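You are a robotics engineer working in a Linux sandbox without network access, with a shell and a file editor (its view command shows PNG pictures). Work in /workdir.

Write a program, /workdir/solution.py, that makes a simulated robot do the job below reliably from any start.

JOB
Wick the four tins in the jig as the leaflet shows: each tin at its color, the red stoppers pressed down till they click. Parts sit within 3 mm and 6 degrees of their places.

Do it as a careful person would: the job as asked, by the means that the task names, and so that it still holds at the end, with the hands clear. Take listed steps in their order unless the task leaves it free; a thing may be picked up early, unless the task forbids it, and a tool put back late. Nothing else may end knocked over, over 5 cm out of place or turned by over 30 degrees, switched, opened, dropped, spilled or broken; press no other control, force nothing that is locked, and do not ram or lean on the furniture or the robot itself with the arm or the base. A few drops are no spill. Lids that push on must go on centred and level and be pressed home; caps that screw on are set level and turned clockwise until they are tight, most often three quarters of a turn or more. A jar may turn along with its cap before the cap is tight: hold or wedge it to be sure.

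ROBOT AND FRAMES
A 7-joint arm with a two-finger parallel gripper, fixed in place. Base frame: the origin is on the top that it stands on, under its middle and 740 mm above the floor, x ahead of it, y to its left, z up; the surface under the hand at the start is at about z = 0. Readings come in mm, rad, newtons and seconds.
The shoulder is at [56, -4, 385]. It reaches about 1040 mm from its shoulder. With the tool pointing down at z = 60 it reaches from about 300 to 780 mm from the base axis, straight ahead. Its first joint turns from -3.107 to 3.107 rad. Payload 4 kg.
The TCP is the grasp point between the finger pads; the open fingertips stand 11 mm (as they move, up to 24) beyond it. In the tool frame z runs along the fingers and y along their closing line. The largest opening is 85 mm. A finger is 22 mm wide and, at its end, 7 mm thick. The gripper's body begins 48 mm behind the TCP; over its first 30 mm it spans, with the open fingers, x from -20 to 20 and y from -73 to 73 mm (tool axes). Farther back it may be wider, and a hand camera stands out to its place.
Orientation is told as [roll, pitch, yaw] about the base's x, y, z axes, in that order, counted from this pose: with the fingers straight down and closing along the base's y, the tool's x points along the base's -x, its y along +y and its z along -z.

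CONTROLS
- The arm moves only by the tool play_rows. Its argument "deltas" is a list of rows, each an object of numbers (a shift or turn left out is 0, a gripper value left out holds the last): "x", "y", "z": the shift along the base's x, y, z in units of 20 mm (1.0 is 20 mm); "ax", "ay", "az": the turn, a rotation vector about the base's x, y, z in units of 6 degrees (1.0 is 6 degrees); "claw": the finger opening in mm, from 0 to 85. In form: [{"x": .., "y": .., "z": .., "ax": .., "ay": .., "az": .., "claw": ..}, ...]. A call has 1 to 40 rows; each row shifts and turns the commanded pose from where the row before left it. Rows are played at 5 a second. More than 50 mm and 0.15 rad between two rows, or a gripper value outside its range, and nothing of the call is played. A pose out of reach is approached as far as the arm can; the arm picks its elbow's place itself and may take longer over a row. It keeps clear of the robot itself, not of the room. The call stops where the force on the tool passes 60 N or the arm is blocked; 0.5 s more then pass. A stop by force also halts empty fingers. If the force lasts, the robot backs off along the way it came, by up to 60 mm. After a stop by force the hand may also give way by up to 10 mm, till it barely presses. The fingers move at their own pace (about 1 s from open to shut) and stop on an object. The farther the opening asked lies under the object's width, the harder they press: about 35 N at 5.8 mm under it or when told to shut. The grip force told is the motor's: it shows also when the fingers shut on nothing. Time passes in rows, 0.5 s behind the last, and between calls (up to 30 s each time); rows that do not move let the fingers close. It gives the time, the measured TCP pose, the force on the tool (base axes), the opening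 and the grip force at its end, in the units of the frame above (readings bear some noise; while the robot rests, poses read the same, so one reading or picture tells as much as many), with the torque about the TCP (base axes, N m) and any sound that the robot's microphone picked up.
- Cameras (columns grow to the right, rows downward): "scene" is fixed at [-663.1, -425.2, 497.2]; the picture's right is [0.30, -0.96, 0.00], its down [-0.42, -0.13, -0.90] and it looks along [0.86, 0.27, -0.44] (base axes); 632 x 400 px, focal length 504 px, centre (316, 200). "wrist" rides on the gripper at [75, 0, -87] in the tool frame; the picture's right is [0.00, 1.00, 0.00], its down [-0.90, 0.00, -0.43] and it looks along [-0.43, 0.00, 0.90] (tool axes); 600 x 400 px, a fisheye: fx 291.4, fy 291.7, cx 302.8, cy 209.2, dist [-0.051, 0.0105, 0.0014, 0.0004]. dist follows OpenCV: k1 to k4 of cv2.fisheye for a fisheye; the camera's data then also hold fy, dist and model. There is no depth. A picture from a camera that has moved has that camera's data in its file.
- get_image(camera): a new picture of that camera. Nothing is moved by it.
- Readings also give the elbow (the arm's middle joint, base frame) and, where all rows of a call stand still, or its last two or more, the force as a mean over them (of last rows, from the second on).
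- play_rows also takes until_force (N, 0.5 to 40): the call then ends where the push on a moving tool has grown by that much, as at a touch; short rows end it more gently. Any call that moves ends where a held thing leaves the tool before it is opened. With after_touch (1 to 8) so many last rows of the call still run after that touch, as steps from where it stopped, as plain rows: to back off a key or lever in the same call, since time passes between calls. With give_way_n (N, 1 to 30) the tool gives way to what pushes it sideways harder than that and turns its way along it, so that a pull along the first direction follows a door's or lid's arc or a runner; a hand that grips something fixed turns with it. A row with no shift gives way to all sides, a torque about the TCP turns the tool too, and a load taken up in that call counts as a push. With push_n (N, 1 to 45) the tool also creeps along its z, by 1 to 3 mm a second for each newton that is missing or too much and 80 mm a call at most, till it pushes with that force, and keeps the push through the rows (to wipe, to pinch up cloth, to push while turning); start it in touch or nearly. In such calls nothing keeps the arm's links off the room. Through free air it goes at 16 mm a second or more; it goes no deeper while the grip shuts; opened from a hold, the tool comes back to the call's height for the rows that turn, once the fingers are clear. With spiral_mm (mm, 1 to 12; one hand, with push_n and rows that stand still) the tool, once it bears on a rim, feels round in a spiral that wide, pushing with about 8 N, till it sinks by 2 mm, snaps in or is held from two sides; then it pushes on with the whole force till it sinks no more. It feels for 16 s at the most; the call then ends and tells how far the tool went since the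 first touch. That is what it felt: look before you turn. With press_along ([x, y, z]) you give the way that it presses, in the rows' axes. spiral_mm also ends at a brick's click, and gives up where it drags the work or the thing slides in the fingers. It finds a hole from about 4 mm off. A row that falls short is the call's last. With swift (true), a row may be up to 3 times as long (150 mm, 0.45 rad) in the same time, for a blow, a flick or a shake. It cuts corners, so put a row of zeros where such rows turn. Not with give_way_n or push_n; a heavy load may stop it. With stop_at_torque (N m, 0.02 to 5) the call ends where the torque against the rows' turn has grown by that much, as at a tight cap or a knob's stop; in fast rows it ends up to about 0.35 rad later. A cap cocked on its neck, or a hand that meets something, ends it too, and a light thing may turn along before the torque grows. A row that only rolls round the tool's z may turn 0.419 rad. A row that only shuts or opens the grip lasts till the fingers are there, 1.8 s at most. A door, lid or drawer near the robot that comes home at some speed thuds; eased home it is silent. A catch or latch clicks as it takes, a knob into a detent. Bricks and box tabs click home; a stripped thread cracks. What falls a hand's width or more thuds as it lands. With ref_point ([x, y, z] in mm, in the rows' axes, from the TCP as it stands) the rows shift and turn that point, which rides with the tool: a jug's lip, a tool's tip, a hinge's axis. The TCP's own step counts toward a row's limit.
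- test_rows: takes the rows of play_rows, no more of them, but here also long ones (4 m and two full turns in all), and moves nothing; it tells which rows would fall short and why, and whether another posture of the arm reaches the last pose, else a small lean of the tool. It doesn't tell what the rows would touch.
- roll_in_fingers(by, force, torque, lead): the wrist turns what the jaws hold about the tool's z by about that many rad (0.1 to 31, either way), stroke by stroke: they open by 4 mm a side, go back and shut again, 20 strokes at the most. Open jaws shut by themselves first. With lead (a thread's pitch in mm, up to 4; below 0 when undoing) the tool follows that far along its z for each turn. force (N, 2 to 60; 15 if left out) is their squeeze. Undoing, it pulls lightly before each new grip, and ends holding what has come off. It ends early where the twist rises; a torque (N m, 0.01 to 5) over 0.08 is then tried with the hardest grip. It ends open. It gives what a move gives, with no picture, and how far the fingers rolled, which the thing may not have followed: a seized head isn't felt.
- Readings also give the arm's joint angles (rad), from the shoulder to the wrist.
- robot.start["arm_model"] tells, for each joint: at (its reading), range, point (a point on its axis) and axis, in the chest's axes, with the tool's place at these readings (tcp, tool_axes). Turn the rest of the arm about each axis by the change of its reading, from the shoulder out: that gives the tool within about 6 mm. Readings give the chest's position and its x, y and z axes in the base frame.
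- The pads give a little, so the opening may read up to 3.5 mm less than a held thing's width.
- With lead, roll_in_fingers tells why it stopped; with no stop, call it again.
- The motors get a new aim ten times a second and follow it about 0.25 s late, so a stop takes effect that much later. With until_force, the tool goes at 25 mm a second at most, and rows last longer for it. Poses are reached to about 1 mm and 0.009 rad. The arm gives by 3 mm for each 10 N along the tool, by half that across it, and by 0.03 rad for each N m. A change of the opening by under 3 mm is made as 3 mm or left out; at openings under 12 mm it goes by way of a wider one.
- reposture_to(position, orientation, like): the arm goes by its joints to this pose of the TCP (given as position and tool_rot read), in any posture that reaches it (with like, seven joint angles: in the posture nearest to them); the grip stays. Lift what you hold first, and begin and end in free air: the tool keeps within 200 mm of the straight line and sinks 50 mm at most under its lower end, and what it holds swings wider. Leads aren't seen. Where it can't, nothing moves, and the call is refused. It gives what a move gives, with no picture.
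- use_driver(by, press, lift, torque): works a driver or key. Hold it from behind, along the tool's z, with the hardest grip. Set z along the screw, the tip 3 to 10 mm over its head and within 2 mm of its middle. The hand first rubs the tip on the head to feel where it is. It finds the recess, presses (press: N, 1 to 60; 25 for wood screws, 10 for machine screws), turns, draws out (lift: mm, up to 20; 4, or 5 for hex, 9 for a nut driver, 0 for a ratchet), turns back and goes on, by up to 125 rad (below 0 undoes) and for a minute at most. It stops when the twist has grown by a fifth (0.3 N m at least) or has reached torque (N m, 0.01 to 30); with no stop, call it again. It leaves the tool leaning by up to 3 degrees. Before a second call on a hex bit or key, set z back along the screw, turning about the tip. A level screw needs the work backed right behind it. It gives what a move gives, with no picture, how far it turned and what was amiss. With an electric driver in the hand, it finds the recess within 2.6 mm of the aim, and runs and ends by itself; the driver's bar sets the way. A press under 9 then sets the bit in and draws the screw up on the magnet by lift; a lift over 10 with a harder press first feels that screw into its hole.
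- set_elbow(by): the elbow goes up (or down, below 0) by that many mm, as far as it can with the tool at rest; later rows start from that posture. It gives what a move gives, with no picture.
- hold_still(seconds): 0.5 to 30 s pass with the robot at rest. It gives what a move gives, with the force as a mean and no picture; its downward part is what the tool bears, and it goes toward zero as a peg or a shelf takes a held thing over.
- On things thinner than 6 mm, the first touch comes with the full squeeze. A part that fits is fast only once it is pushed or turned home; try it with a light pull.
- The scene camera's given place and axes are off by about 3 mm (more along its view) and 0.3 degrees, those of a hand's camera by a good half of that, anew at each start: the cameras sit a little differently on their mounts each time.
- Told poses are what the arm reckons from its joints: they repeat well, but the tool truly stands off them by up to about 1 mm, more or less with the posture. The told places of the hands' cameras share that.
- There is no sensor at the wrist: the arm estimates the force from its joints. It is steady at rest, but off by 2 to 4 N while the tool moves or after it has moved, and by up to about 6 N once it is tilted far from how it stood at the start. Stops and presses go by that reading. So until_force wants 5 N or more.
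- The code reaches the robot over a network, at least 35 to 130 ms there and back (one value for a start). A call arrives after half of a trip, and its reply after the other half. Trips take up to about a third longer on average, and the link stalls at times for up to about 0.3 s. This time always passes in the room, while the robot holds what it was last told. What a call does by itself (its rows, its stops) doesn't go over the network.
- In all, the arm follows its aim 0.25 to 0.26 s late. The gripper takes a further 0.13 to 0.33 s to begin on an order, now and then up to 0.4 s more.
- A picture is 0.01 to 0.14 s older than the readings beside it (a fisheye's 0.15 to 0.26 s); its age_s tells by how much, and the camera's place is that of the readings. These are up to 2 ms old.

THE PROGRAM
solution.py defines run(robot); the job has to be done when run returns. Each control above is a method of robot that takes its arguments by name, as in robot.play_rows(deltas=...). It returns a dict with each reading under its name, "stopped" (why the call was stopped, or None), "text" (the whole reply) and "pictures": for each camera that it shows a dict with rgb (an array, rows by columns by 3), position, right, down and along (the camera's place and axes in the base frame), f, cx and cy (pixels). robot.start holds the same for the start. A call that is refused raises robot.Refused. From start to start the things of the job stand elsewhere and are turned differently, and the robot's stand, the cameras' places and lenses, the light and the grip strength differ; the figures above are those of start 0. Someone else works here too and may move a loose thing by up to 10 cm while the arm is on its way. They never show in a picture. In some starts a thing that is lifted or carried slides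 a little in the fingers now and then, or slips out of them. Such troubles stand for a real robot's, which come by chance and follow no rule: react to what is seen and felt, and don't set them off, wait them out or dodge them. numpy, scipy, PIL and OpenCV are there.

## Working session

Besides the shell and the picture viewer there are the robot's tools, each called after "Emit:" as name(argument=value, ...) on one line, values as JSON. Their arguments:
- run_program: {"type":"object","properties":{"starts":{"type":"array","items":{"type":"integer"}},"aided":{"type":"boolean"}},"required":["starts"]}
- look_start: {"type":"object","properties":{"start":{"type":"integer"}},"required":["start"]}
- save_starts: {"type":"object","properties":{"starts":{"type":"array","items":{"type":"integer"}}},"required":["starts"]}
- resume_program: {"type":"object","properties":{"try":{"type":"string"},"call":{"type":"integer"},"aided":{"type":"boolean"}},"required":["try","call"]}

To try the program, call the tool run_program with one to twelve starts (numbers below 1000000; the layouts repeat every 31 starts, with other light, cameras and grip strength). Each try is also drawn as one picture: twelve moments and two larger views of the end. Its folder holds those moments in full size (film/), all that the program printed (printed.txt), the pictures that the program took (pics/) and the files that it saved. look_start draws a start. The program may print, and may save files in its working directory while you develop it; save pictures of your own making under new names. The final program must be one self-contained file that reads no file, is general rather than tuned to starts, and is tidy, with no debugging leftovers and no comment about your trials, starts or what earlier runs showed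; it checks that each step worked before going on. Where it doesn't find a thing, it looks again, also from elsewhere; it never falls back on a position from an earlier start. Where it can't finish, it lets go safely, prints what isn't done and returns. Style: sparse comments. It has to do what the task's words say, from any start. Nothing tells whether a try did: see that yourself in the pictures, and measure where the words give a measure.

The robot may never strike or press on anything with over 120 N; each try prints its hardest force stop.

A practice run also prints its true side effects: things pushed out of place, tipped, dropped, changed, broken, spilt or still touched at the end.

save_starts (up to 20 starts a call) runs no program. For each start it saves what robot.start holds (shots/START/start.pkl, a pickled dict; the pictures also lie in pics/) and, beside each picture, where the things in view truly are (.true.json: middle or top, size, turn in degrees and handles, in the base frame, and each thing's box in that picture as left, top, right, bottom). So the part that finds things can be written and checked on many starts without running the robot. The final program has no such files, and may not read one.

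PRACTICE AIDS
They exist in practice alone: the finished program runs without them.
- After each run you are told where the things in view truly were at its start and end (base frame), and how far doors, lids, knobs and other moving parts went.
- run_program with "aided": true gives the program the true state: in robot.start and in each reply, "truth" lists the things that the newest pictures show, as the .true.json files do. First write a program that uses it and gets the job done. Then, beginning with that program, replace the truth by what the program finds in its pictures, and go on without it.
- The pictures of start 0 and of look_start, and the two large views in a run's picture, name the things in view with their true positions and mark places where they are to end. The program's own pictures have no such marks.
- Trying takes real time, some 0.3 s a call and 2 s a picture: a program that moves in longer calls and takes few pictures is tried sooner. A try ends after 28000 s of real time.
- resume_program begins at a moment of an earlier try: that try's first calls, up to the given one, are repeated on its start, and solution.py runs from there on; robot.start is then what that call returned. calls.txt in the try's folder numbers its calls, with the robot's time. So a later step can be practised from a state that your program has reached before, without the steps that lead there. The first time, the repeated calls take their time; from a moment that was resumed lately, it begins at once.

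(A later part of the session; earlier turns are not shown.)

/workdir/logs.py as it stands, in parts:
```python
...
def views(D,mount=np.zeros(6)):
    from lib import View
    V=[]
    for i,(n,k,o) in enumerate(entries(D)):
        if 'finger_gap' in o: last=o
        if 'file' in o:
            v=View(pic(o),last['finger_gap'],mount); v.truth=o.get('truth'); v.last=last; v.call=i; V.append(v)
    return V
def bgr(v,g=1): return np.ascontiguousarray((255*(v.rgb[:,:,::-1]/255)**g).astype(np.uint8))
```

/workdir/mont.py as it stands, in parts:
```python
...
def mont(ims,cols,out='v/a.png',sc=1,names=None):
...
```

View /workdir/v/a.png

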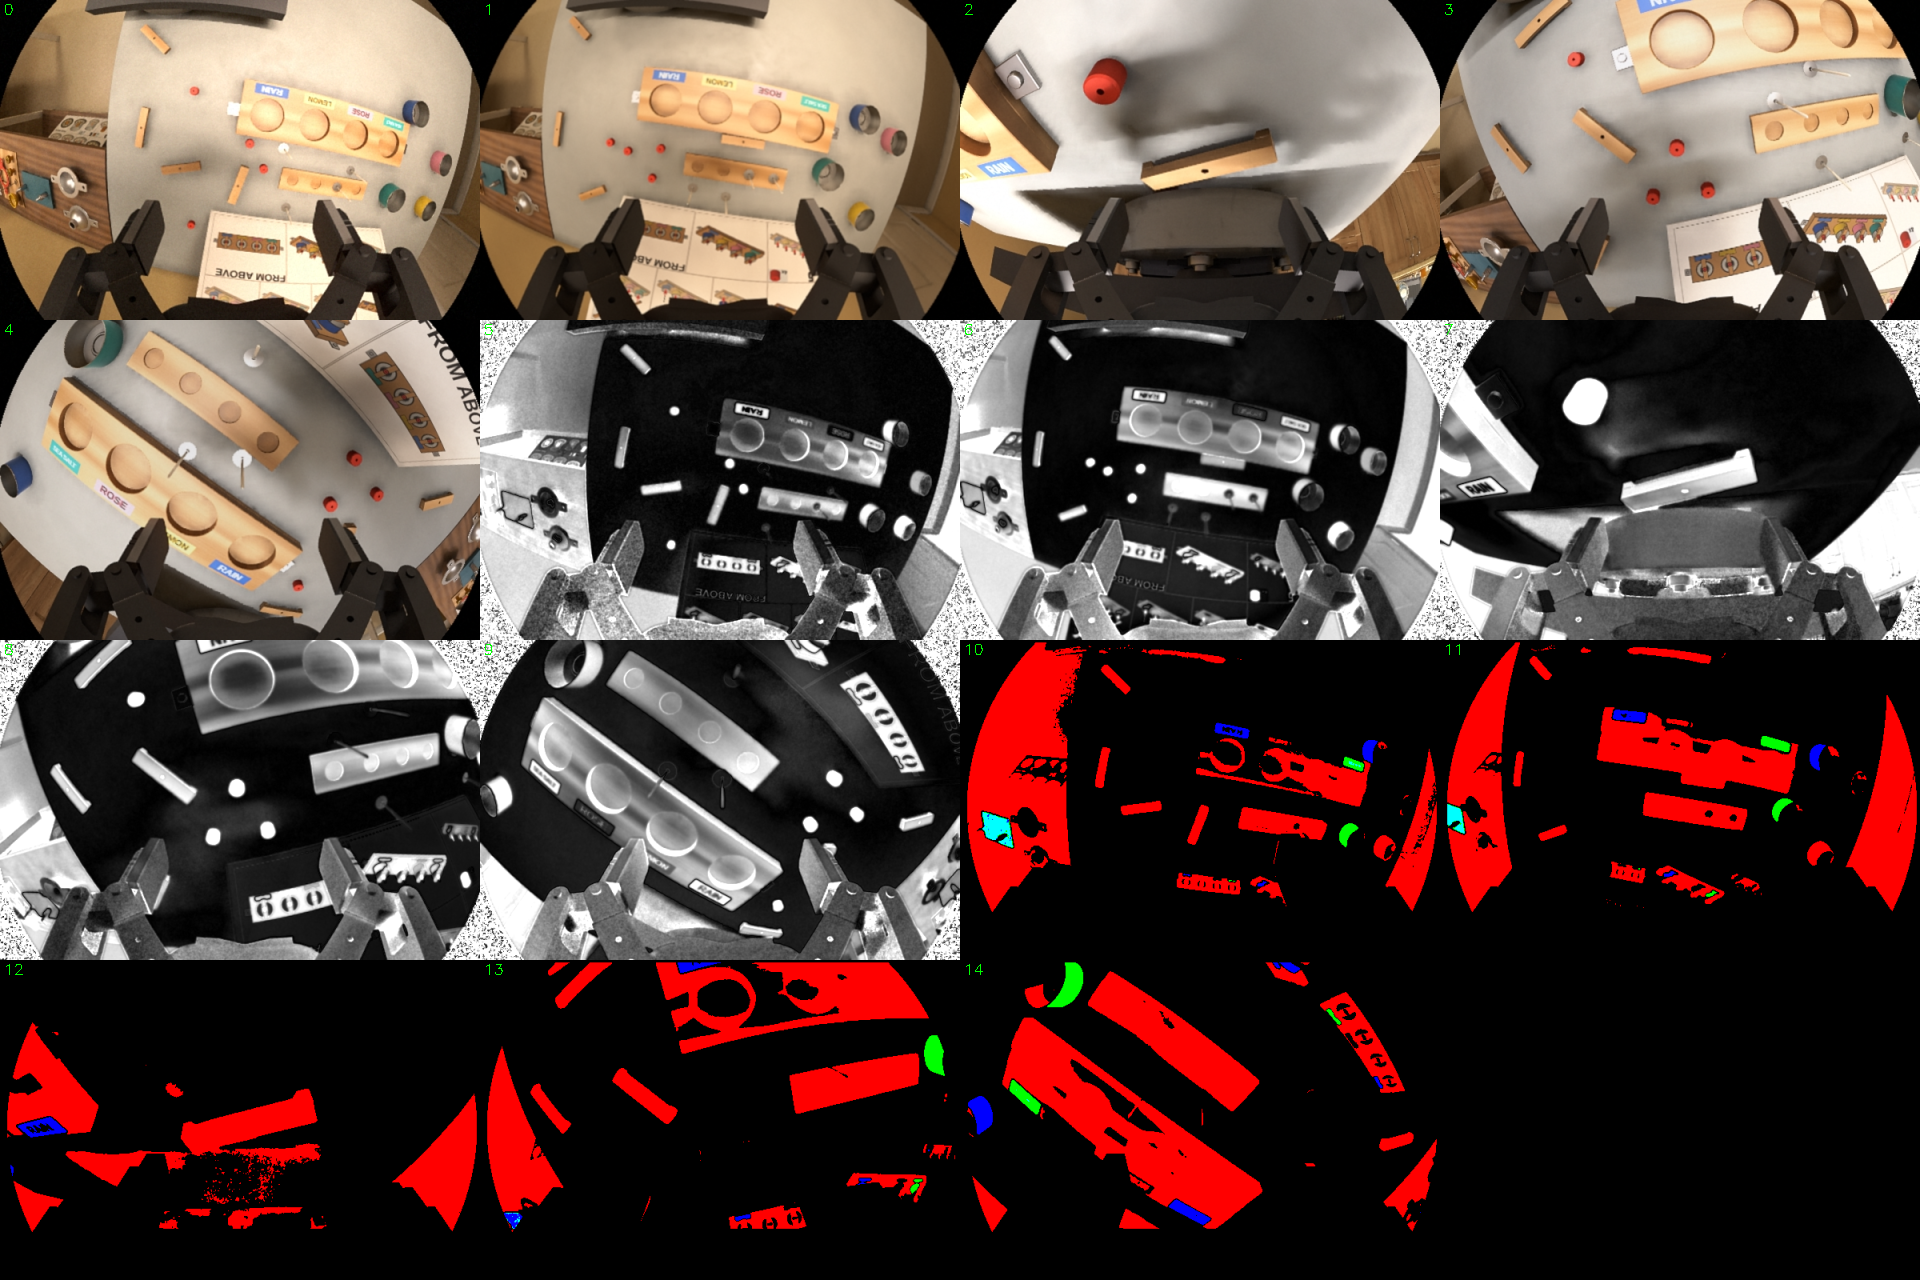

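```bash
cd /workdir && for f in src/*.py; do echo "#### $f"; cat $f; done
```

```text
#### src/a_head.py
"""Wick four candle tins: tins into the jig, then wicks, bars and stoppers."""
import itertools
from dataclasses import dataclass, field, replace

import cv2
import numpy as np
from scipy import ndimage
from scipy.optimize import least_squares, linear_sum_assignment
from scipy.spatial.transform import Rotation

# Lengths are in mm and angles in degrees.
UP = np.array([0.0, 0.0, 1.0])
JIG_TOP, JIG_SIZE, JIG_SHIFT = 20.0, (370.0, 100.0), 8.0
POCKET_X, POCKET_R, POCKET_FLOOR = (-135.0, -45.0, 45.0, 135.0), 30.05, 8.0
LABEL_Y, LABEL_SIZE = 45.3, (60.0, 18.0)
SIZE = {"tin": (58.4, 58.4, 42.0), "wick": (20.0, 20.0, 74.0),
        "bar": (80.0, 16.0, 12.0), "stopper": (16.0, 16.0, 13.0)}
SEAT_Z = {"tin": 8.0, "wick": 12.0, "bar": 45.0, "stopper": 57.0}
HUES = {"blue": 222.0, "yellow": 48.0, "pink": 338.0, "teal": 172.0}
LEAFLET_SIZE, LEAFLET_LEAN = (420.0, 297.0), 55.0
WRIST_TO_TCP = 309.5


class Trouble(Exception):
    """A step did not go as planned."""


def unit(v):
    return v / (np.linalg.norm(v, axis=-1, keepdims=True) + 1e-12)


def wrap(angle, period=360.0):
    return (angle + period / 2) % period - period / 2


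def bearing(v):
    return np.degrees(np.arctan2(v[1], v[0]))


def apart(a, b):
    return float(np.hypot(a[0] - b[0], a[1] - b[1]))


def at_height(p, z):
    return np.array([p[0], p[1], z], float)


def turn(axis, angle):
    return Rotation.from_rotvec(np.asarray(axis, float) * angle, degrees=True).as_matrix()


def circle(n):
    a = np.arange(n) * 2 * np.pi / n
    return np.c_[np.cos(a), np.sin(a), np.zeros(n)]


def rectangle(size, step, inset=0.0):
    """Points along a level rectangle's sides, and their outward normals."""
    points, normals = [], []
    for k, sign in itertools.product((0, 1), (-1, 1)):
        half = size[1 - k] / 2 - inset
        side = np.zeros((max(3, int(2 * half / step) + 1), 3))
        side[:, k] = sign * size[k] / 2
        side[:, 1 - k] = np.linspace(-half, half, len(side))
        points.append(side)
        normals.append(np.tile(sign * np.eye(3)[k], (len(side), 1)))
    return np.vstack(points), np.vstack(normals)


@dataclass(eq=False)
class Thing:
    """A rigid thing; its origin is the middle of its underside."""
    kind: str
    foot: np.ndarray
    axes: np.ndarray = field(default_factory=lambda: np.eye(3))
    colour: str = ""

    def world(self, local):
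        return np.asarray(local, float) @ self.axes.T + self.foot

    def local(self, world):
        return (np.asarray(world, float) - self.foot) @ self.axes

    @property
    def middle(self):
        return self.world(UP * SIZE[self.kind][2] / 2)

    @property
    def yaw(self):
        return bearing(self.axes[:, 0])

    @property
    def lean(self):
        return np.degrees(np.arccos(np.clip(self.axes[2, 2], -1, 1)))


#### src/b_view.py
class View:
    """A picture of the wrist camera, with the mount's error taken out."""

    def __init__(self, picture, gap, mount):
        self.rgb = picture["rgb"].astype(np.float32)
        self.focal = np.array([picture["f"], picture["fy"]])
        self.centre = np.array([picture["cx"], picture["cy"]])
        self.lens = np.r_[np.asarray(picture["dist"], float)[::-1], 1.0]
        self.told_eye = np.array(picture["position"], float)
        told = np.array([picture["right"], picture["down"], picture["along"]], float)
        self.told_axes = Rotation.from_matrix(told).as_matrix()
        self.remount(mount)
        self.clear = self._unhidden(gap)
        self._read_colours()

    def remount(self, mount):
        self.eye = self.told_eye + mount[:3] @ self.told_axes
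        self.axes = Rotation.from_rotvec(-mount[3:] / 1000).as_matrix() @ self.told_axes

    def _image_of(self, q):
        r = np.hypot(q[..., 0], q[..., 1]) + 1e-9
        angle = np.arctan2(r, q[..., 2])
        scale = angle * np.polyval(self.lens, angle ** 2) / r
        return q[..., :2] * scale[..., None] * self.focal + self.centre

    def pixel(self, points):
        return self._image_of((np.asarray(points, float) - self.eye) @ self.axes.T)

    def point(self, pixels, z):
        """Where the rays through these pixels come down to height z."""
        m = (np.asarray(pixels, float) - self.centre) / self.focal
        angle = seen = np.linalg.norm(m, axis=-1, keepdims=True) + 1e-9
        for _ in range(6):
            angle = seen / np.polyval(self.lens, angle ** 2)
        ray = np.concatenate([m * np.sin(angle) / seen, np.cos(angle)], -1) @ self.axes
        return self.eye + ray * (z - self.eye[2]) / np.minimum(ray[..., 2:], -1e-3)

    @staticmethod
    def sample(image, pixels):
        grid = pixels.reshape(len(pixels), -1, 2).astype(np.float32)
        values = cv2.remap(image, grid, None, cv2.INTER_LINEAR)
        return values.reshape(pixels.shape[:-1] + image.shape[2:])

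    def sees(self, points):
        return self.sample(self.clear, self.pixel(np.atleast_2d(points))) > 0.99

    def _unhidden(self, gap):
        mask = np.zeros(self.rgb.shape[:2], np.uint8)
        cv2.circle(mask, tuple(int(c) for c in self.centre), int(1.02 * self.focal[0]), 1, -1)
        grid = np.array(list(itertools.product((-1, 0, 1), repeat=3)))
        for middle, half in finger_boxes(gap):
            corners = self._image_of((middle + grid * half - CAMERA_AT) @ CAMERA_AXES.T)
            cv2.fillConvexPoly(mask, cv2.convexHull(corners.round().astype(np.int32)), 0)
        return cv2.erode(mask, np.ones((7, 7)), borderValue=0).astype(np.float32)

    def _read_colours(self):
        """Hue and saturation, balanced so that the table is grey."""
        soft = cv2.GaussianBlur(self.rgb, (0, 0), 0.6)
        top, low = soft.max(2), soft.min(2)
        pale = (self.clear > 0) & (top < 245) & (low > 30) & (low > 0.6 * top)
        cast = np.ones(3)
        if pale.sum() > 2000:
            cast = np.median(soft[pale] / soft[pale].mean(1, keepdims=True), axis=0)
        burnt = np.clip((low - 200) / 50, 0, 1)[..., None]
        self.balanced = (soft / (cast + (1 - cast) * burnt)).astype(np.float32)
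        self.hue, self.sat, self.val = cv2.split(cv2.cvtColor(self.balanced, cv2.COLOR_RGB2HSV))

    def tinted(self, hue, spread, least_sat):
        return ((abs(wrap(self.hue - hue)) < spread) & (self.sat > least_sat)
                & (self.sat * self.val > 9) & (self.clear > 0))

    def wood(self):
        return self.tinted(38, 25, 0.2)

    def edges(self, points, normals, along, reach, polarity=None):
        """The strongest colour step near each point of an outline.

        Gives the pixels, the outline's normals in the picture, and which are usable."""
        start = self.pixel(points)
        tangent = unit(self.pixel(points + 0.1 * along) - start)
        normal = tangent[:, ::-1] * [1, -1]
        normal *= np.sign(((self.pixel(points + 0.1 * normals) - start) * normal).sum(1))[:, None]
        offsets = np.arange(-reach - 0.75, reach + 0.76, 0.25)
        line = start[:, None] + normal[:, None] * offsets[:, None]
        profile = sum(self.sample(self.rgb, line + k * tangent[:, None]) for k in (-1, 0, 1)) / 3
        step = profile[:, 6:] - profile[:, :-6]
        size = np.linalg.norm(step, axis=2) if polarity is None else step @ np.asarray(polarity)
        size = ndimage.gaussian_filter1d(size, 1.5, axis=1, mode="nearest")
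        best = size.argmax(1)
        good = (best > 0) & (best < size.shape[1] - 1) & (size.max(1) > 7)
        good &= self.sample(self.clear, line).min(1) > 0.5
        return start + normal * offsets[3:-3][best, None], normal, good


def blobs(mask, least_area):
    """The pixels (column, row) of each connected patch."""
    count, labels, stats, _ = cv2.connectedComponentsWithStats(mask.astype(np.uint8))
    for k in range(1, count):
        x, y, w, h, area = stats[k]
        if area >= least_area:
            yield np.argwhere(labels[y:y + h, x:x + w] == k)[:, ::-1] + [x, y]


def bounding_box(points):
    """Middle, length, width and bearing of the least rectangle round level points."""
    (x, y), (a, b), angle = cv2.minAreaRect(points[:, :2].astype(np.float32))
    return np.array([x, y, 0.0]), max(a, b), min(a, b), angle if a >= b else angle + 90


def misfit(view, points, found):
    pixels, normals, good = found
    return ((view.pixel(points[good]) - pixels[good]) * normals[good]).sum(1)


def robust_fit(residuals, start):
    return least_squares(residuals, start, loss="cauchy", f_scale=0.6, max_nfev=25).x


#### src/c_jig.py
def jig_outlines():
    """Points, normals and colour polarity of the labels, pocket rims and top edge."""
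    label, label_normals = rectangle(LABEL_SIZE, 4, inset=3)
    edge, edge_normals = rectangle(JIG_SIZE, 8, inset=5)
    ring = circle(36)
    return [(np.vstack([label + [x, LABEL_Y, JIG_TOP] for x in POCKET_X]),
             np.tile(label_normals, (4, 1)), None),
            (np.vstack([ring * POCKET_R + [x, 0, JIG_TOP] for x in POCKET_X]),
             np.tile(ring, (4, 1)), (0.6, 0.6, 0.6)),
            (edge + [0, JIG_SHIFT, JIG_TOP], edge_normals, (-1.2, 0.0, 0.8))]


JIG_OUTLINES = jig_outlines()
JIG_POINTS = np.vstack([outline[0] for outline in JIG_OUTLINES])


def jig_at(x, y, yaw):
    return Thing("jig", np.array([x, y, 0.0]), turn(UP, yaw))


def jig_edges(view, jig, reach):
    found = [view.edges(jig.world(points), normals @ jig.axes.T,
                        np.cross(UP, normals) @ jig.axes.T, reach, polarity)
             for points, normals, polarity in JIG_OUTLINES]
    return [np.concatenate(part) for part in zip(*found)]


def label_costs(view, jig):
    """How far each label's hue (rows) is from each tin colour (columns)."""
    border = rectangle((LABEL_SIZE[0] - 5, LABEL_SIZE[1] - 4), 2)[0]
    costs = np.full((4, 4), np.nan)
    for k, x in enumerate(POCKET_X):
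        points = jig.world(border + [x, LABEL_Y, JIG_TOP])
        seen = view.sees(points)
        if seen.mean() > 0.5:
            colour = np.median(view.sample(view.balanced, view.pixel(points[seen])), axis=0)
            hue = cv2.cvtColor(colour[None, None], cv2.COLOR_RGB2HSV)[0, 0, 0]
            costs[k] = abs(wrap(hue - np.array(list(HUES.values()))))
    return costs


def find_jig(view):
    """Try each label-shaped patch as each of the labels, and keep the best fit."""
    wood = view.wood().astype(np.float32)
    board = np.array([[x, y, JIG_TOP] for x in range(-175, 176, 10) for y in (-34, -10, 14)])
    best, best_score = None, 0.42
    for name in ("blue", "teal"):
        mask = cv2.morphologyEx(view.tinted(HUES[name], 28, 0.15).astype(np.uint8),
                                cv2.MORPH_CLOSE, np.ones((5, 5)))
        for pixels in blobs(mask, 80):
            middle, length, width, angle = bounding_box(view.point(pixels, JIG_TOP))
            if not (50 < length < 70 and 11 < width < 26):
                continue
            for yaw, x in itertools.product((angle, angle + 180), POCKET_X):
                pose = np.r_[(middle - turn(UP, yaw) @ [x, LABEL_Y, 0])[:2], yaw]
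                points = jig_at(*pose).world(board)
                quarters = view.sample(wood, view.pixel(points)).reshape(4, -1).mean(1)
                if view.sees(points).mean() < 0.9 or quarters.min() < 0.55:
                    continue
                for reach in (9, 6, 4, 2.5):
                    found = jig_edges(view, jig_at(*pose), reach)
                    pose = robust_fit(lambda p: misfit(view, jig_at(*p).world(JIG_POINTS), found), pose)
                jig = jig_at(*pose)
                score = (abs(misfit(view, jig.world(JIG_POINTS), found)) < 1).sum() / len(JIG_POINTS)
                costs = np.nan_to_num(label_costs(view, jig), nan=99)
                if score > best_score and costs[linear_sum_assignment(costs)].max() < 50:
                    best, best_score = jig, score
    return best


def calibrate(views, jig):
    """Fit the jig's place and the camera's mount to views from several sides."""
    def residuals(x):
        points = jig_at(*x[6:]).world(JIG_POINTS)
        for view in views:
            view.remount(x[:6])
        return np.concatenate([misfit(v, points, f) for v, f in zip(views, found)] + [x[:6] * 0.1])

    x = np.r_[np.zeros(6), jig.foot[:2], jig.yaw]
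    for reach in (7, 4, 2.5, 1.5):
        found = [jig_edges(view, jig_at(*x[6:]), reach) for view in views]
        x = robust_fit(residuals, x)
        error = np.median(abs(residuals(x)))
    return jig_at(*x[6:]), x[:6], error


#### src/f_hand.py
CAMERA_AT = np.array([74.7, 0.0, -87.5])
CAMERA_AXES = np.array([[0.0, 1.0, 0.0], [-0.9026, 0.0, -0.4305], [-0.4305, 0.0, 0.9026]])


def tip_depth(gap):
    """How far the fingertips stand beyond the TCP at this opening."""
    return np.sqrt(57.15 ** 2 - (gap / 2 - 6.0) ** 2) - 33.0


def box(xs, ys, zs):
    spans = np.array([xs, ys, zs], float)
    return spans.mean(1), abs(spans[:, 1] - spans[:, 0]) / 2


def finger_boxes(gap):
    """Middles and half sizes, in the tool frame, of the fingers and their links."""
    g, tip = gap / 2, tip_depth(gap)
    boxes = [box((-20, 20), (-38, 38), (-80, -48))]
    for s in (-1, 1):
        boxes += [box((-11, 11), (s * g, s * (g + 7.5)), (tip - 38, tip)),
                  box((-8, 8), (s * (g + 6), s * (g + 15)), (tip - 38, tip - 9)),
                  box((-19, 19), (s * (g + 2), s * (g + 22)), (tip - 58, tip - 38)),
                  box((-14, 14), (s * (g + 15), s * (g + 34)), (tip - 58, tip - 37)),
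                  box((-19, 19), (s * g * 0.45, s * (g * 0.3 + 62)), (-80, tip - 56))]
    return boxes


def hand_boxes(gap):
    return finger_boxes(gap) + [box((-40, 40), (-65, 65), (-110, -70)),
                                box((-47, 47), (-47, 47), (-330, -110)),
                                box((35, 108), (-24, 24), (-135, -76)),
                                box((-68, -35), (-26, 26), (-140, -70)),
                                box((35, 78), (-48, 48), (-185, -145))]


#### src/g_arm.py
@dataclass(eq=False)
class Pose:
    """A tool pose; with a positive tilt the wrist leans to the camera's side."""
    tcp: np.ndarray
    yaw: float
    tilt: float = 0.0

    @property
    def axes(self):
        return turn(UP, self.yaw) @ turn((0, 1, 0), -self.tilt) @ np.diag([-1.0, 1.0, -1.0])

    @property
    def wrist(self):
        return self.tcp - WRIST_TO_TCP * self.axes[:, 2]

    def moved(self, shift):
        return replace(self, tcp=self.tcp + shift)

    def at_height(self, z):
        return replace(self, tcp=at_height(self.tcp, z))


class Arm:
    NEAREST, FARTHEST, TWIST_MARGIN = 252.0, 718.0, 18.0

    def __init__(self, robot):
        self.robot = robot
        model, chest = robot.start["arm_model"], np.array(robot.start["chest position"])
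        self.shoulder = at_height(chest + model["point"][0], chest[2])
        self.mount = np.zeros(6)
        self.sounds = []
        self._read(robot.start)
        self._aim_here()

    def _read(self, reply):
        self.tcp = np.array(reply["position"], float)
        self.axes = Rotation.from_euler("xyz", reply["tool_rot"]).as_matrix() * [-1, 1, -1]
        self.gap = reply["finger_gap"]
        self.last_joint = np.degrees(reply["joint angles"][-1])
        if reply.get("heard"):
            self.sounds.append(str(reply["heard"]))

    def _aim_here(self):
        yaw = bearing(self.axes[:, 1]) - 90
        self.aim = Pose(self.tcp, yaw, np.degrees(np.arctan2(-self.axes[2, 0], -self.axes[2, 2])))
        self.aim_axes = self.axes

    def twist(self, pose):
        """The hand's yaw against the arm's plane; the last joint ends near 0 and 360."""
        return (pose.yaw - bearing(pose.wrist - self.shoulder)) % 360

    def present_twist(self):
        return self.last_joint + 180 + wrap(self.twist(self.aim) - self.last_joint - 180)

    def reaches(self, pose):
        wrist = pose.wrist
        return (apart(wrist, self.shoulder) >= self.NEAREST
                and np.linalg.norm(wrist - self.shoulder) <= self.FARTHEST
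                and abs(self.twist(pose) - 180) <= 180 - self.TWIST_MARGIN)

    def within_reach(self, pose):
        out = pose.wrist - self.shoulder
        radius = np.hypot(out[0], out[1])
        limit = np.sqrt(self.FARTHEST ** 2 - out[2] ** 2)
        return pose.moved(at_height(out, 0) * (np.clip(radius, self.NEAREST + 1, limit - 1) / radius - 1))

    def route(self, goal, height):
        """Poses of a level way to above the goal, round the base and within the wrist's range."""
        start = self.aim
        swing = wrap(bearing(goal.wrist - self.shoulder) - bearing(start.wrist - self.shoulder))
        spin = self.twist(goal) - self.present_twist() + swing
        count = int(max(apart(start.tcp, goal.tcp) / 40, np.hypot(spin, goal.tilt - start.tilt) / 8)) + 1
        poses = [Pose(at_height(start.tcp + s * (goal.tcp - start.tcp), height), start.yaw + s * spin,
                      start.tilt + s * (goal.tilt - start.tilt)) for s in np.linspace(0, 1, count + 1)]
        return [poses[0], *map(self.within_reach, poses[1:-1]), poses[-1]]

    def follow(self, poses, step=45.0, claw=None, **options):
        """Go through the poses; gives the reason if the arm stopped on the way."""
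        rows, tcp, axes = [], self.aim.tcp, self.aim_axes
        for pose in poses:
            shift = pose.tcp - tcp
            spin = Rotation.from_matrix(pose.axes @ axes.T).as_rotvec(degrees=True)
            count = int(max(np.linalg.norm(shift) / step, np.linalg.norm(spin) / 8.4)) + 1
            row = dict(zip(("x", "y", "z", "ax", "ay", "az"), (np.r_[shift / 20, spin / 6] / count).tolist()))
            rows += [row if claw is None else dict(row, claw=float(claw))] * count
            tcp, axes = pose.tcp, pose.axes
        for first in range(0, len(rows), 40):
            reply = self.robot.play_rows(deltas=rows[first:first + 40], **options)
            self._read(reply)
            if reply["stopped"] or "out of reach" in reply["text"]:
                self._aim_here()
                return reply["stopped"] or "out of reach"
        self.aim, self.aim_axes = poses[-1], axes
        return None

    def move(self, *poses, **options):
        stop = self.follow(poses, **options)
        if stop:
            raise Trouble(f"the arm stopped ({stop})")

    def set_claw(self, opening):
        self._read(self.robot.play_rows(deltas=[{"claw": float(opening)}]))

    def look(self):
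        self._read(self.robot.hold_still(seconds=0.5))
        return View(self.robot.get_image(camera="wrist")["pictures"]["wrist"], self.gap, self.mount)
```

```bash
cd /workdir && for f in build.py dev.py logs.py mont.py t_survey.py t_post.py; do echo "#### $f"; cat $f; done; ls runs; ls; df -h . | tail -1
```

```text
#### build.py
import glob,sys,re
src=''.join(open(f).read() for f in sorted(glob.glob('src/*.py')))
open('lib.py','w').write(src)
if sys.argv[1:]==['final']:
    open('solution.py','w').write(''.join(l for l in src.splitlines(True) if not l.rstrip().endswith('#DBG')).rstrip()+'\n')
elif sys.argv[1:]!=['lib']:
    open('solution.py','w').write(src+''.join(open(f).read() for f in sys.argv[1:])+open('dev.py').read())
#### dev.py


import pickle as _pk
class _Log:
    def __init__(s, robot):
        s._r = robot; s.start = robot.start; s.Refused = robot.Refused; s.n = 0
        s._f = open('log.pkl', 'wb'); s._put('start', {}, robot.start)
    def _put(s, name, k, o):
        o = dict(o); o['pictures'] = {c: {a: b for a, b in p.items() if a != 'rgb'} for c, p in o.get('pictures', {}).items()}
        _pk.dump((name, k, o), s._f); s._f.flush()
        if o.get('truth') is not None: s.truth = o['truth']
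    def __getattr__(s, name):
        if name == 'truth': return None
        def f(**k):
            o = getattr(s._r, name)(**k); s.n += 1; s._put(name, k, o); return o
        return f
_run = run
def run(robot):
    global _L
    _L = _Log(robot)
    _run(_L)
#### logs.py
import pickle,glob,cv2,numpy as np,os
def entries(D):
    f=open(D+'/log.pkl','rb');out=[]
    while True:
        try: out.append(pickle.load(f))
        except EOFError: break
    fs=iter(sorted(glob.glob(D+'/pics/*_wrist.png'),key=lambda s:int(os.path.basename(s).split('_')[0])))
    for n,k,o in out:
        if 'wrist' in o.get('pictures',{}): o['file']=next(fs)
    return out
def pic(o):
    return dict(o['pictures']['wrist'],rgb=cv2.imread(o['file'])[:,:,::-1].copy())
def views(D,mount=np.zeros(6)):
    from lib import View
    V=[]
    for i,(n,k,o) in enumerate(entries(D)):
        if 'finger_gap' in o: last=o
        if 'file' in o:
            v=View(pic(o),last['finger_gap'],mount); v.truth=o.get('truth'); v.last=last; v.call=i; V.append(v)
    return V
def bgr(v,g=1): return np.ascontiguousarray((255*(v.rgb[:,:,::-1]/255)**g).astype(np.uint8))
#### mont.py
import sys,cv2,numpy as np
def mont(ims,cols,out='v/a.png',sc=1,names=None):
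    ims=[cv2.resize(i,None,fx=sc,fy=sc,interpolation=cv2.INTER_CUBIC if sc>1 else cv2.INTER_AREA) for i in ims]
    ims=[i if i.ndim==3 else np.dstack([i]*3) for i in ims]
    h=max(i.shape[0] for i in ims);w=max(i.shape[1] for i in ims);rows=-(-len(ims)//cols)
    M=np.zeros((rows*h,cols*w,3),np.uint8)
    for k,i in enumerate(ims):
        M[k//cols*h:k//cols*h+i.shape[0],k%cols*w:k%cols*w+i.shape[1]]=i
        cv2.putText(M,str(names[k] if names else k),(k%cols*w+3,k//cols*h+14),0,.5,(0,255,0),1)
    cv2.imwrite(out,M)
if __name__=='__main__':
    fs=sys.argv[3:]
    mont([cv2.imread(f) for f in fs],int(sys.argv[1]),sc=float(sys.argv[2]),names=[f.split('/')[-1][:-4] for f in fs])
#### t_survey.py
def run(robot):
    arm=Arm(robot)
    def go(goal):
        h=max(goal.tcp[2],arm.aim.tcp[2]); arm.move(*arm.route(goal,h),goal)
    def station(p,z,twist,tilt=0):
        yaw=bearing(p-arm.shoulder)+twist
        return arm.within_reach(Pose(at_height(p,z),yaw,tilt))
    jig=find_jig(View(robot.start['pictures']['wrist'],arm.gap,arm.mount))
    arm.move(arm.aim.at_height(max(330,arm.tcp[2])))
    side=1 if arm.present_twist()<180 else -1
    for az in (35,0,-40,70,-80):
        if jig: break
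        go(station(arm.shoulder+turn(UP,az)@[320,0,0],330,25*side,-8)); jig=find_jig(arm.look()); print('sweep',az,jig is not None)
    V=[]
    for x,z,tw in ((0,240,25),(50,170,115),(0,200,205),(-50,170,300)):
        go(station(jig.world([x,-30,0]),z,tw*side)); V.append(arm.look())
    jig,arm.mount,e=calibrate(V,jig); print('jig',jig.foot.round(1),round(jig.yaw,2),arm.mount.round(2),round(e,2),[round(apart(jig.world([x,0,0]),(60,0))) for x in POCKET_X])
    for x,y,z,tw in ((-300,-60,230,335),(-150,120,230,335),(200,-70,200,335),(370,50,240,335),(200,60,220,200),(-200,-60,200,180),(-350,100,200,180)):
        go(station(jig.world([x,y,0]),z,tw*side)); V.append(arm.look()); print(round(arm.present_twist()),round(arm.last_joint),end='; ')
#### t_post.py
def run(robot):
    arm=Arm(robot)
    def rep(t,o): print(t,round(o['time_s']),np.round(o['position']),np.degrees(o['tool_rot']).round(1),np.degrees(o['joint angles']).round().astype(int).tolist(),np.round(o['elbow']),o['stopped'] or '',[l for l in o['text'].split('\n')[9:] if not l.startswith(('chest','joints allow'))] or '')
    for d in ({'x':2.},{'y':-2.},{'x':1.,'y':-1.},{'z':-2.},{'y':2.},{'x':-2.},{'az':-2.}):
        print(d,robot.test_rows(deltas=[d])['text'][:110])
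    def like(p):
        out=p.wrist-arm.shoulder;r=np.hypot(*out[:2]);d=np.linalg.norm(out)
        el=np.arccos(np.clip((d*d-420.8**2-314.4**2)/(2*420.8*314.4),-1,1));sh=np.arctan2(r,out[2])-np.arctan2(314.4*np.sin(el),420.8+314.4*np.cos(el))
        z=p.axes[:,2];w=np.arctan2(z[:2]@out[:2]/r,-z[2])
        return [np.radians(bearing(out)),sh,0,el,0,np.pi-sh-el-w,np.radians(arm.twist(p)-180)]
    def to(x,y,z,tw,tilt=0):
        p=Pose(np.array([x,y,z],float),bearing([x-60,y])+tw,tilt)
        try:
            o=robot.reposture_to(position=p.tcp.tolist(),orientation=Rotation.from_matrix(p.axes*[-1,1,-1]).as_euler('xyz').tolist(),like=[float(v) for v in like(p)]); rep('re',o); arm._read(o); arm._aim_here()
        except robot.Refused as e: print('refused',x,y,tw,e)
    def rows(p):
        s=arm.follow([p]); rep('  rows %s'%s,robot.hold_still(seconds=.5))
    to(322,183,330,335); to(312,207,200,180); to(312,207,200,25)
    to(79,494,150,25); rows(arm.aim.at_height(90)); rows(arm.aim.at_height(150)); to(79,494,150,270); to(0,500,150,270); to(81,387,150,200)
    to(283,75,150,180,10); rows(arm.aim.at_height(60)); rows(arm.aim.at_height(150))
    to(150,-15,170,180,32); rows(arm.aim.at_height(45)); arm.look(); robot.get_image(camera='scene'); rows(arm.aim.at_height(170))
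    to(330,100,150,25); rows(replace(arm.aim,yaw=arm.aim.yaw+150)); rows(replace(arm.aim,yaw=arm.aim.yaw+150))
    rep('elbow',robot.set_elbow(by=200))
    to(300,0,450,180,100); arm.look()
    to(320,210,150,180)
    j=find_jig(arm.look()); print(j)
    arm.set_claw(10)
    for p in ([245,350,0],[130,350,0]):
        rows(Pose(at_height(p,150),arm.aim.yaw)); rows(arm.aim.at_height(55)); arm.follow([arm.aim.at_height(15)],step=1.5,until_force=5); print(arm.tcp); rows(arm.aim.at_height(150))
003_start0
004_start0
006_start0
007_start1
007_start11
007_start13
007_start17
007_start22
007_start28
007_start3
007_start5
007_start6
007_start9
008_start11
base.py
build.py
cal007.pkl
calib0.py
cam.py
dev.py
lib.py
logs.py
m.py
mont.py
pics
runs
shots
solution.py
src
start0
t_post.py
t_survey.py
v
/dev/vda        252G  1.7G   80G   2% /
```

```bash
cd /workdir && cat > x1.py <<'E'
from logs import *; from mont import mont
V=views('runs/007_start9')[-11:]
mont([bgr(v) for v in V[:9]],3)
for t in V[0].truth: print(t)
E
python3 build.py lib; python3 x1.py
```

```text
{'name': 'teal tin', 'centre': [402.0, 535.0, 21.0], 'size': [59.0, 59.0, 42.0], 'yaw': -56.0, 'tilt': 0, 'foot_top_z': [0.0, 42.0]}
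{'name': 'waxed wick', 'centre': [317.0, 431.0, 25.0], 'size': [20.0, 20.0, 74.0], 'yaw': 21.0, 'tilt': 64, 'foot_top_z': [-2.0, 52.0]}
{'name': 'wick bar', 'centre': [159.0, 229.0, 6.0], 'size': [80.0, 16.0, 12.0], 'yaw': -69.0, 'tilt': 0, 'foot_top_z': [0.0, 12.0]}
{'name': 'pink tin', 'centre': [290.0, 708.0, 21.0], 'size': [59.0, 59.0, 42.0], 'yaw': 173.0, 'tilt': 0, 'foot_top_z': [0.0, 42.0]}
{'name': 'waxed wick', 'centre': [457.0, 418.0, 37.0], 'size': [20.0, 20.0, 74.0], 'yaw': -70.0, 'tilt': 0, 'foot_top_z': [0.0, 74.0]}
{'name': 'wick bar', 'centre': [369.0, 109.0, 6.0], 'size': [80.0, 16.0, 12.0], 'yaw': -69.0, 'tilt': 0, 'foot_top_z': [0.0, 12.0]}
{'name': 'yellow tin', 'centre': [444.0, 632.0, 21.0], 'size': [59.0, 59.0, 42.0], 'yaw': -98.0, 'tilt': 0, 'foot_top_z': [0.0, 42.0]}
{'name': 'waxed wick', 'centre': [375.0, 337.0, 41.0], 'size': [20.0, 20.0, 74.0], 'yaw': -94.0, 'tilt': 0, 'foot_top_z': [4.0, 78.0]}
{'name': 'wick bar', 'centre': [395.0, -11.0, 6.0], 'size': [80.0, 16.0, 12.0], 'yaw': 107.0, 'tilt': 0, 'foot_top_z': [0.0, 12.0]}
{'name': 'blue tin', 'centre': [192.0, 599.0, 21.0], 'size': [59.0, 59.0, 42.0], 'yaw': 80.0, 'tilt': 0, 'foot_top_z': [0.0, 42.0]}
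{'name': 'waxed wick', 'centre': [441.0, 321.0, 37.0], 'size': [20.0, 20.0, 74.0], 'yaw': 40.0, 'tilt': 0, 'foot_top_z': [0.0, 74.0]}
{'name': 'wick bar', 'centre': [263.0, 91.0, 6.0], 'size': [80.0, 16.0, 12.0], 'yaw': 166.0, 'tilt': 0, 'foot_top_z': [0.0, 12.0]}
{'name': 'red wick stopper', 'centre': [333.0, 224.0, 7.0], 'size': [16.0, 16.0, 13.0], 'yaw': -109.0, 'tilt': 0, 'foot_top_z': [0.0, 13.0]}
{'name': 'red wick stopper', 'centre': [416.0, 208.0, 7.0], 'size': [16.0, 16.0, 13.0], 'yaw': 88.0, 'tilt': 0, 'foot_top_z': [0.0, 13.0]}
{'name': 'red wick stopper', 'centre': [437.0, 253.0, 7.0], 'size': [16.0, 16.0, 13.0], 'yaw': 111.0, 'tilt': 0, 'foot_top_z': [0.0, 13.0]}
{'name': 'red wick stopper', 'centre': [436.0, 96.0, 7.0], 'size': [16.0, 16.0, 13.0], 'yaw': -88.0, 'tilt': 0, 'foot_top_z': [0.0, 13.0]}
```

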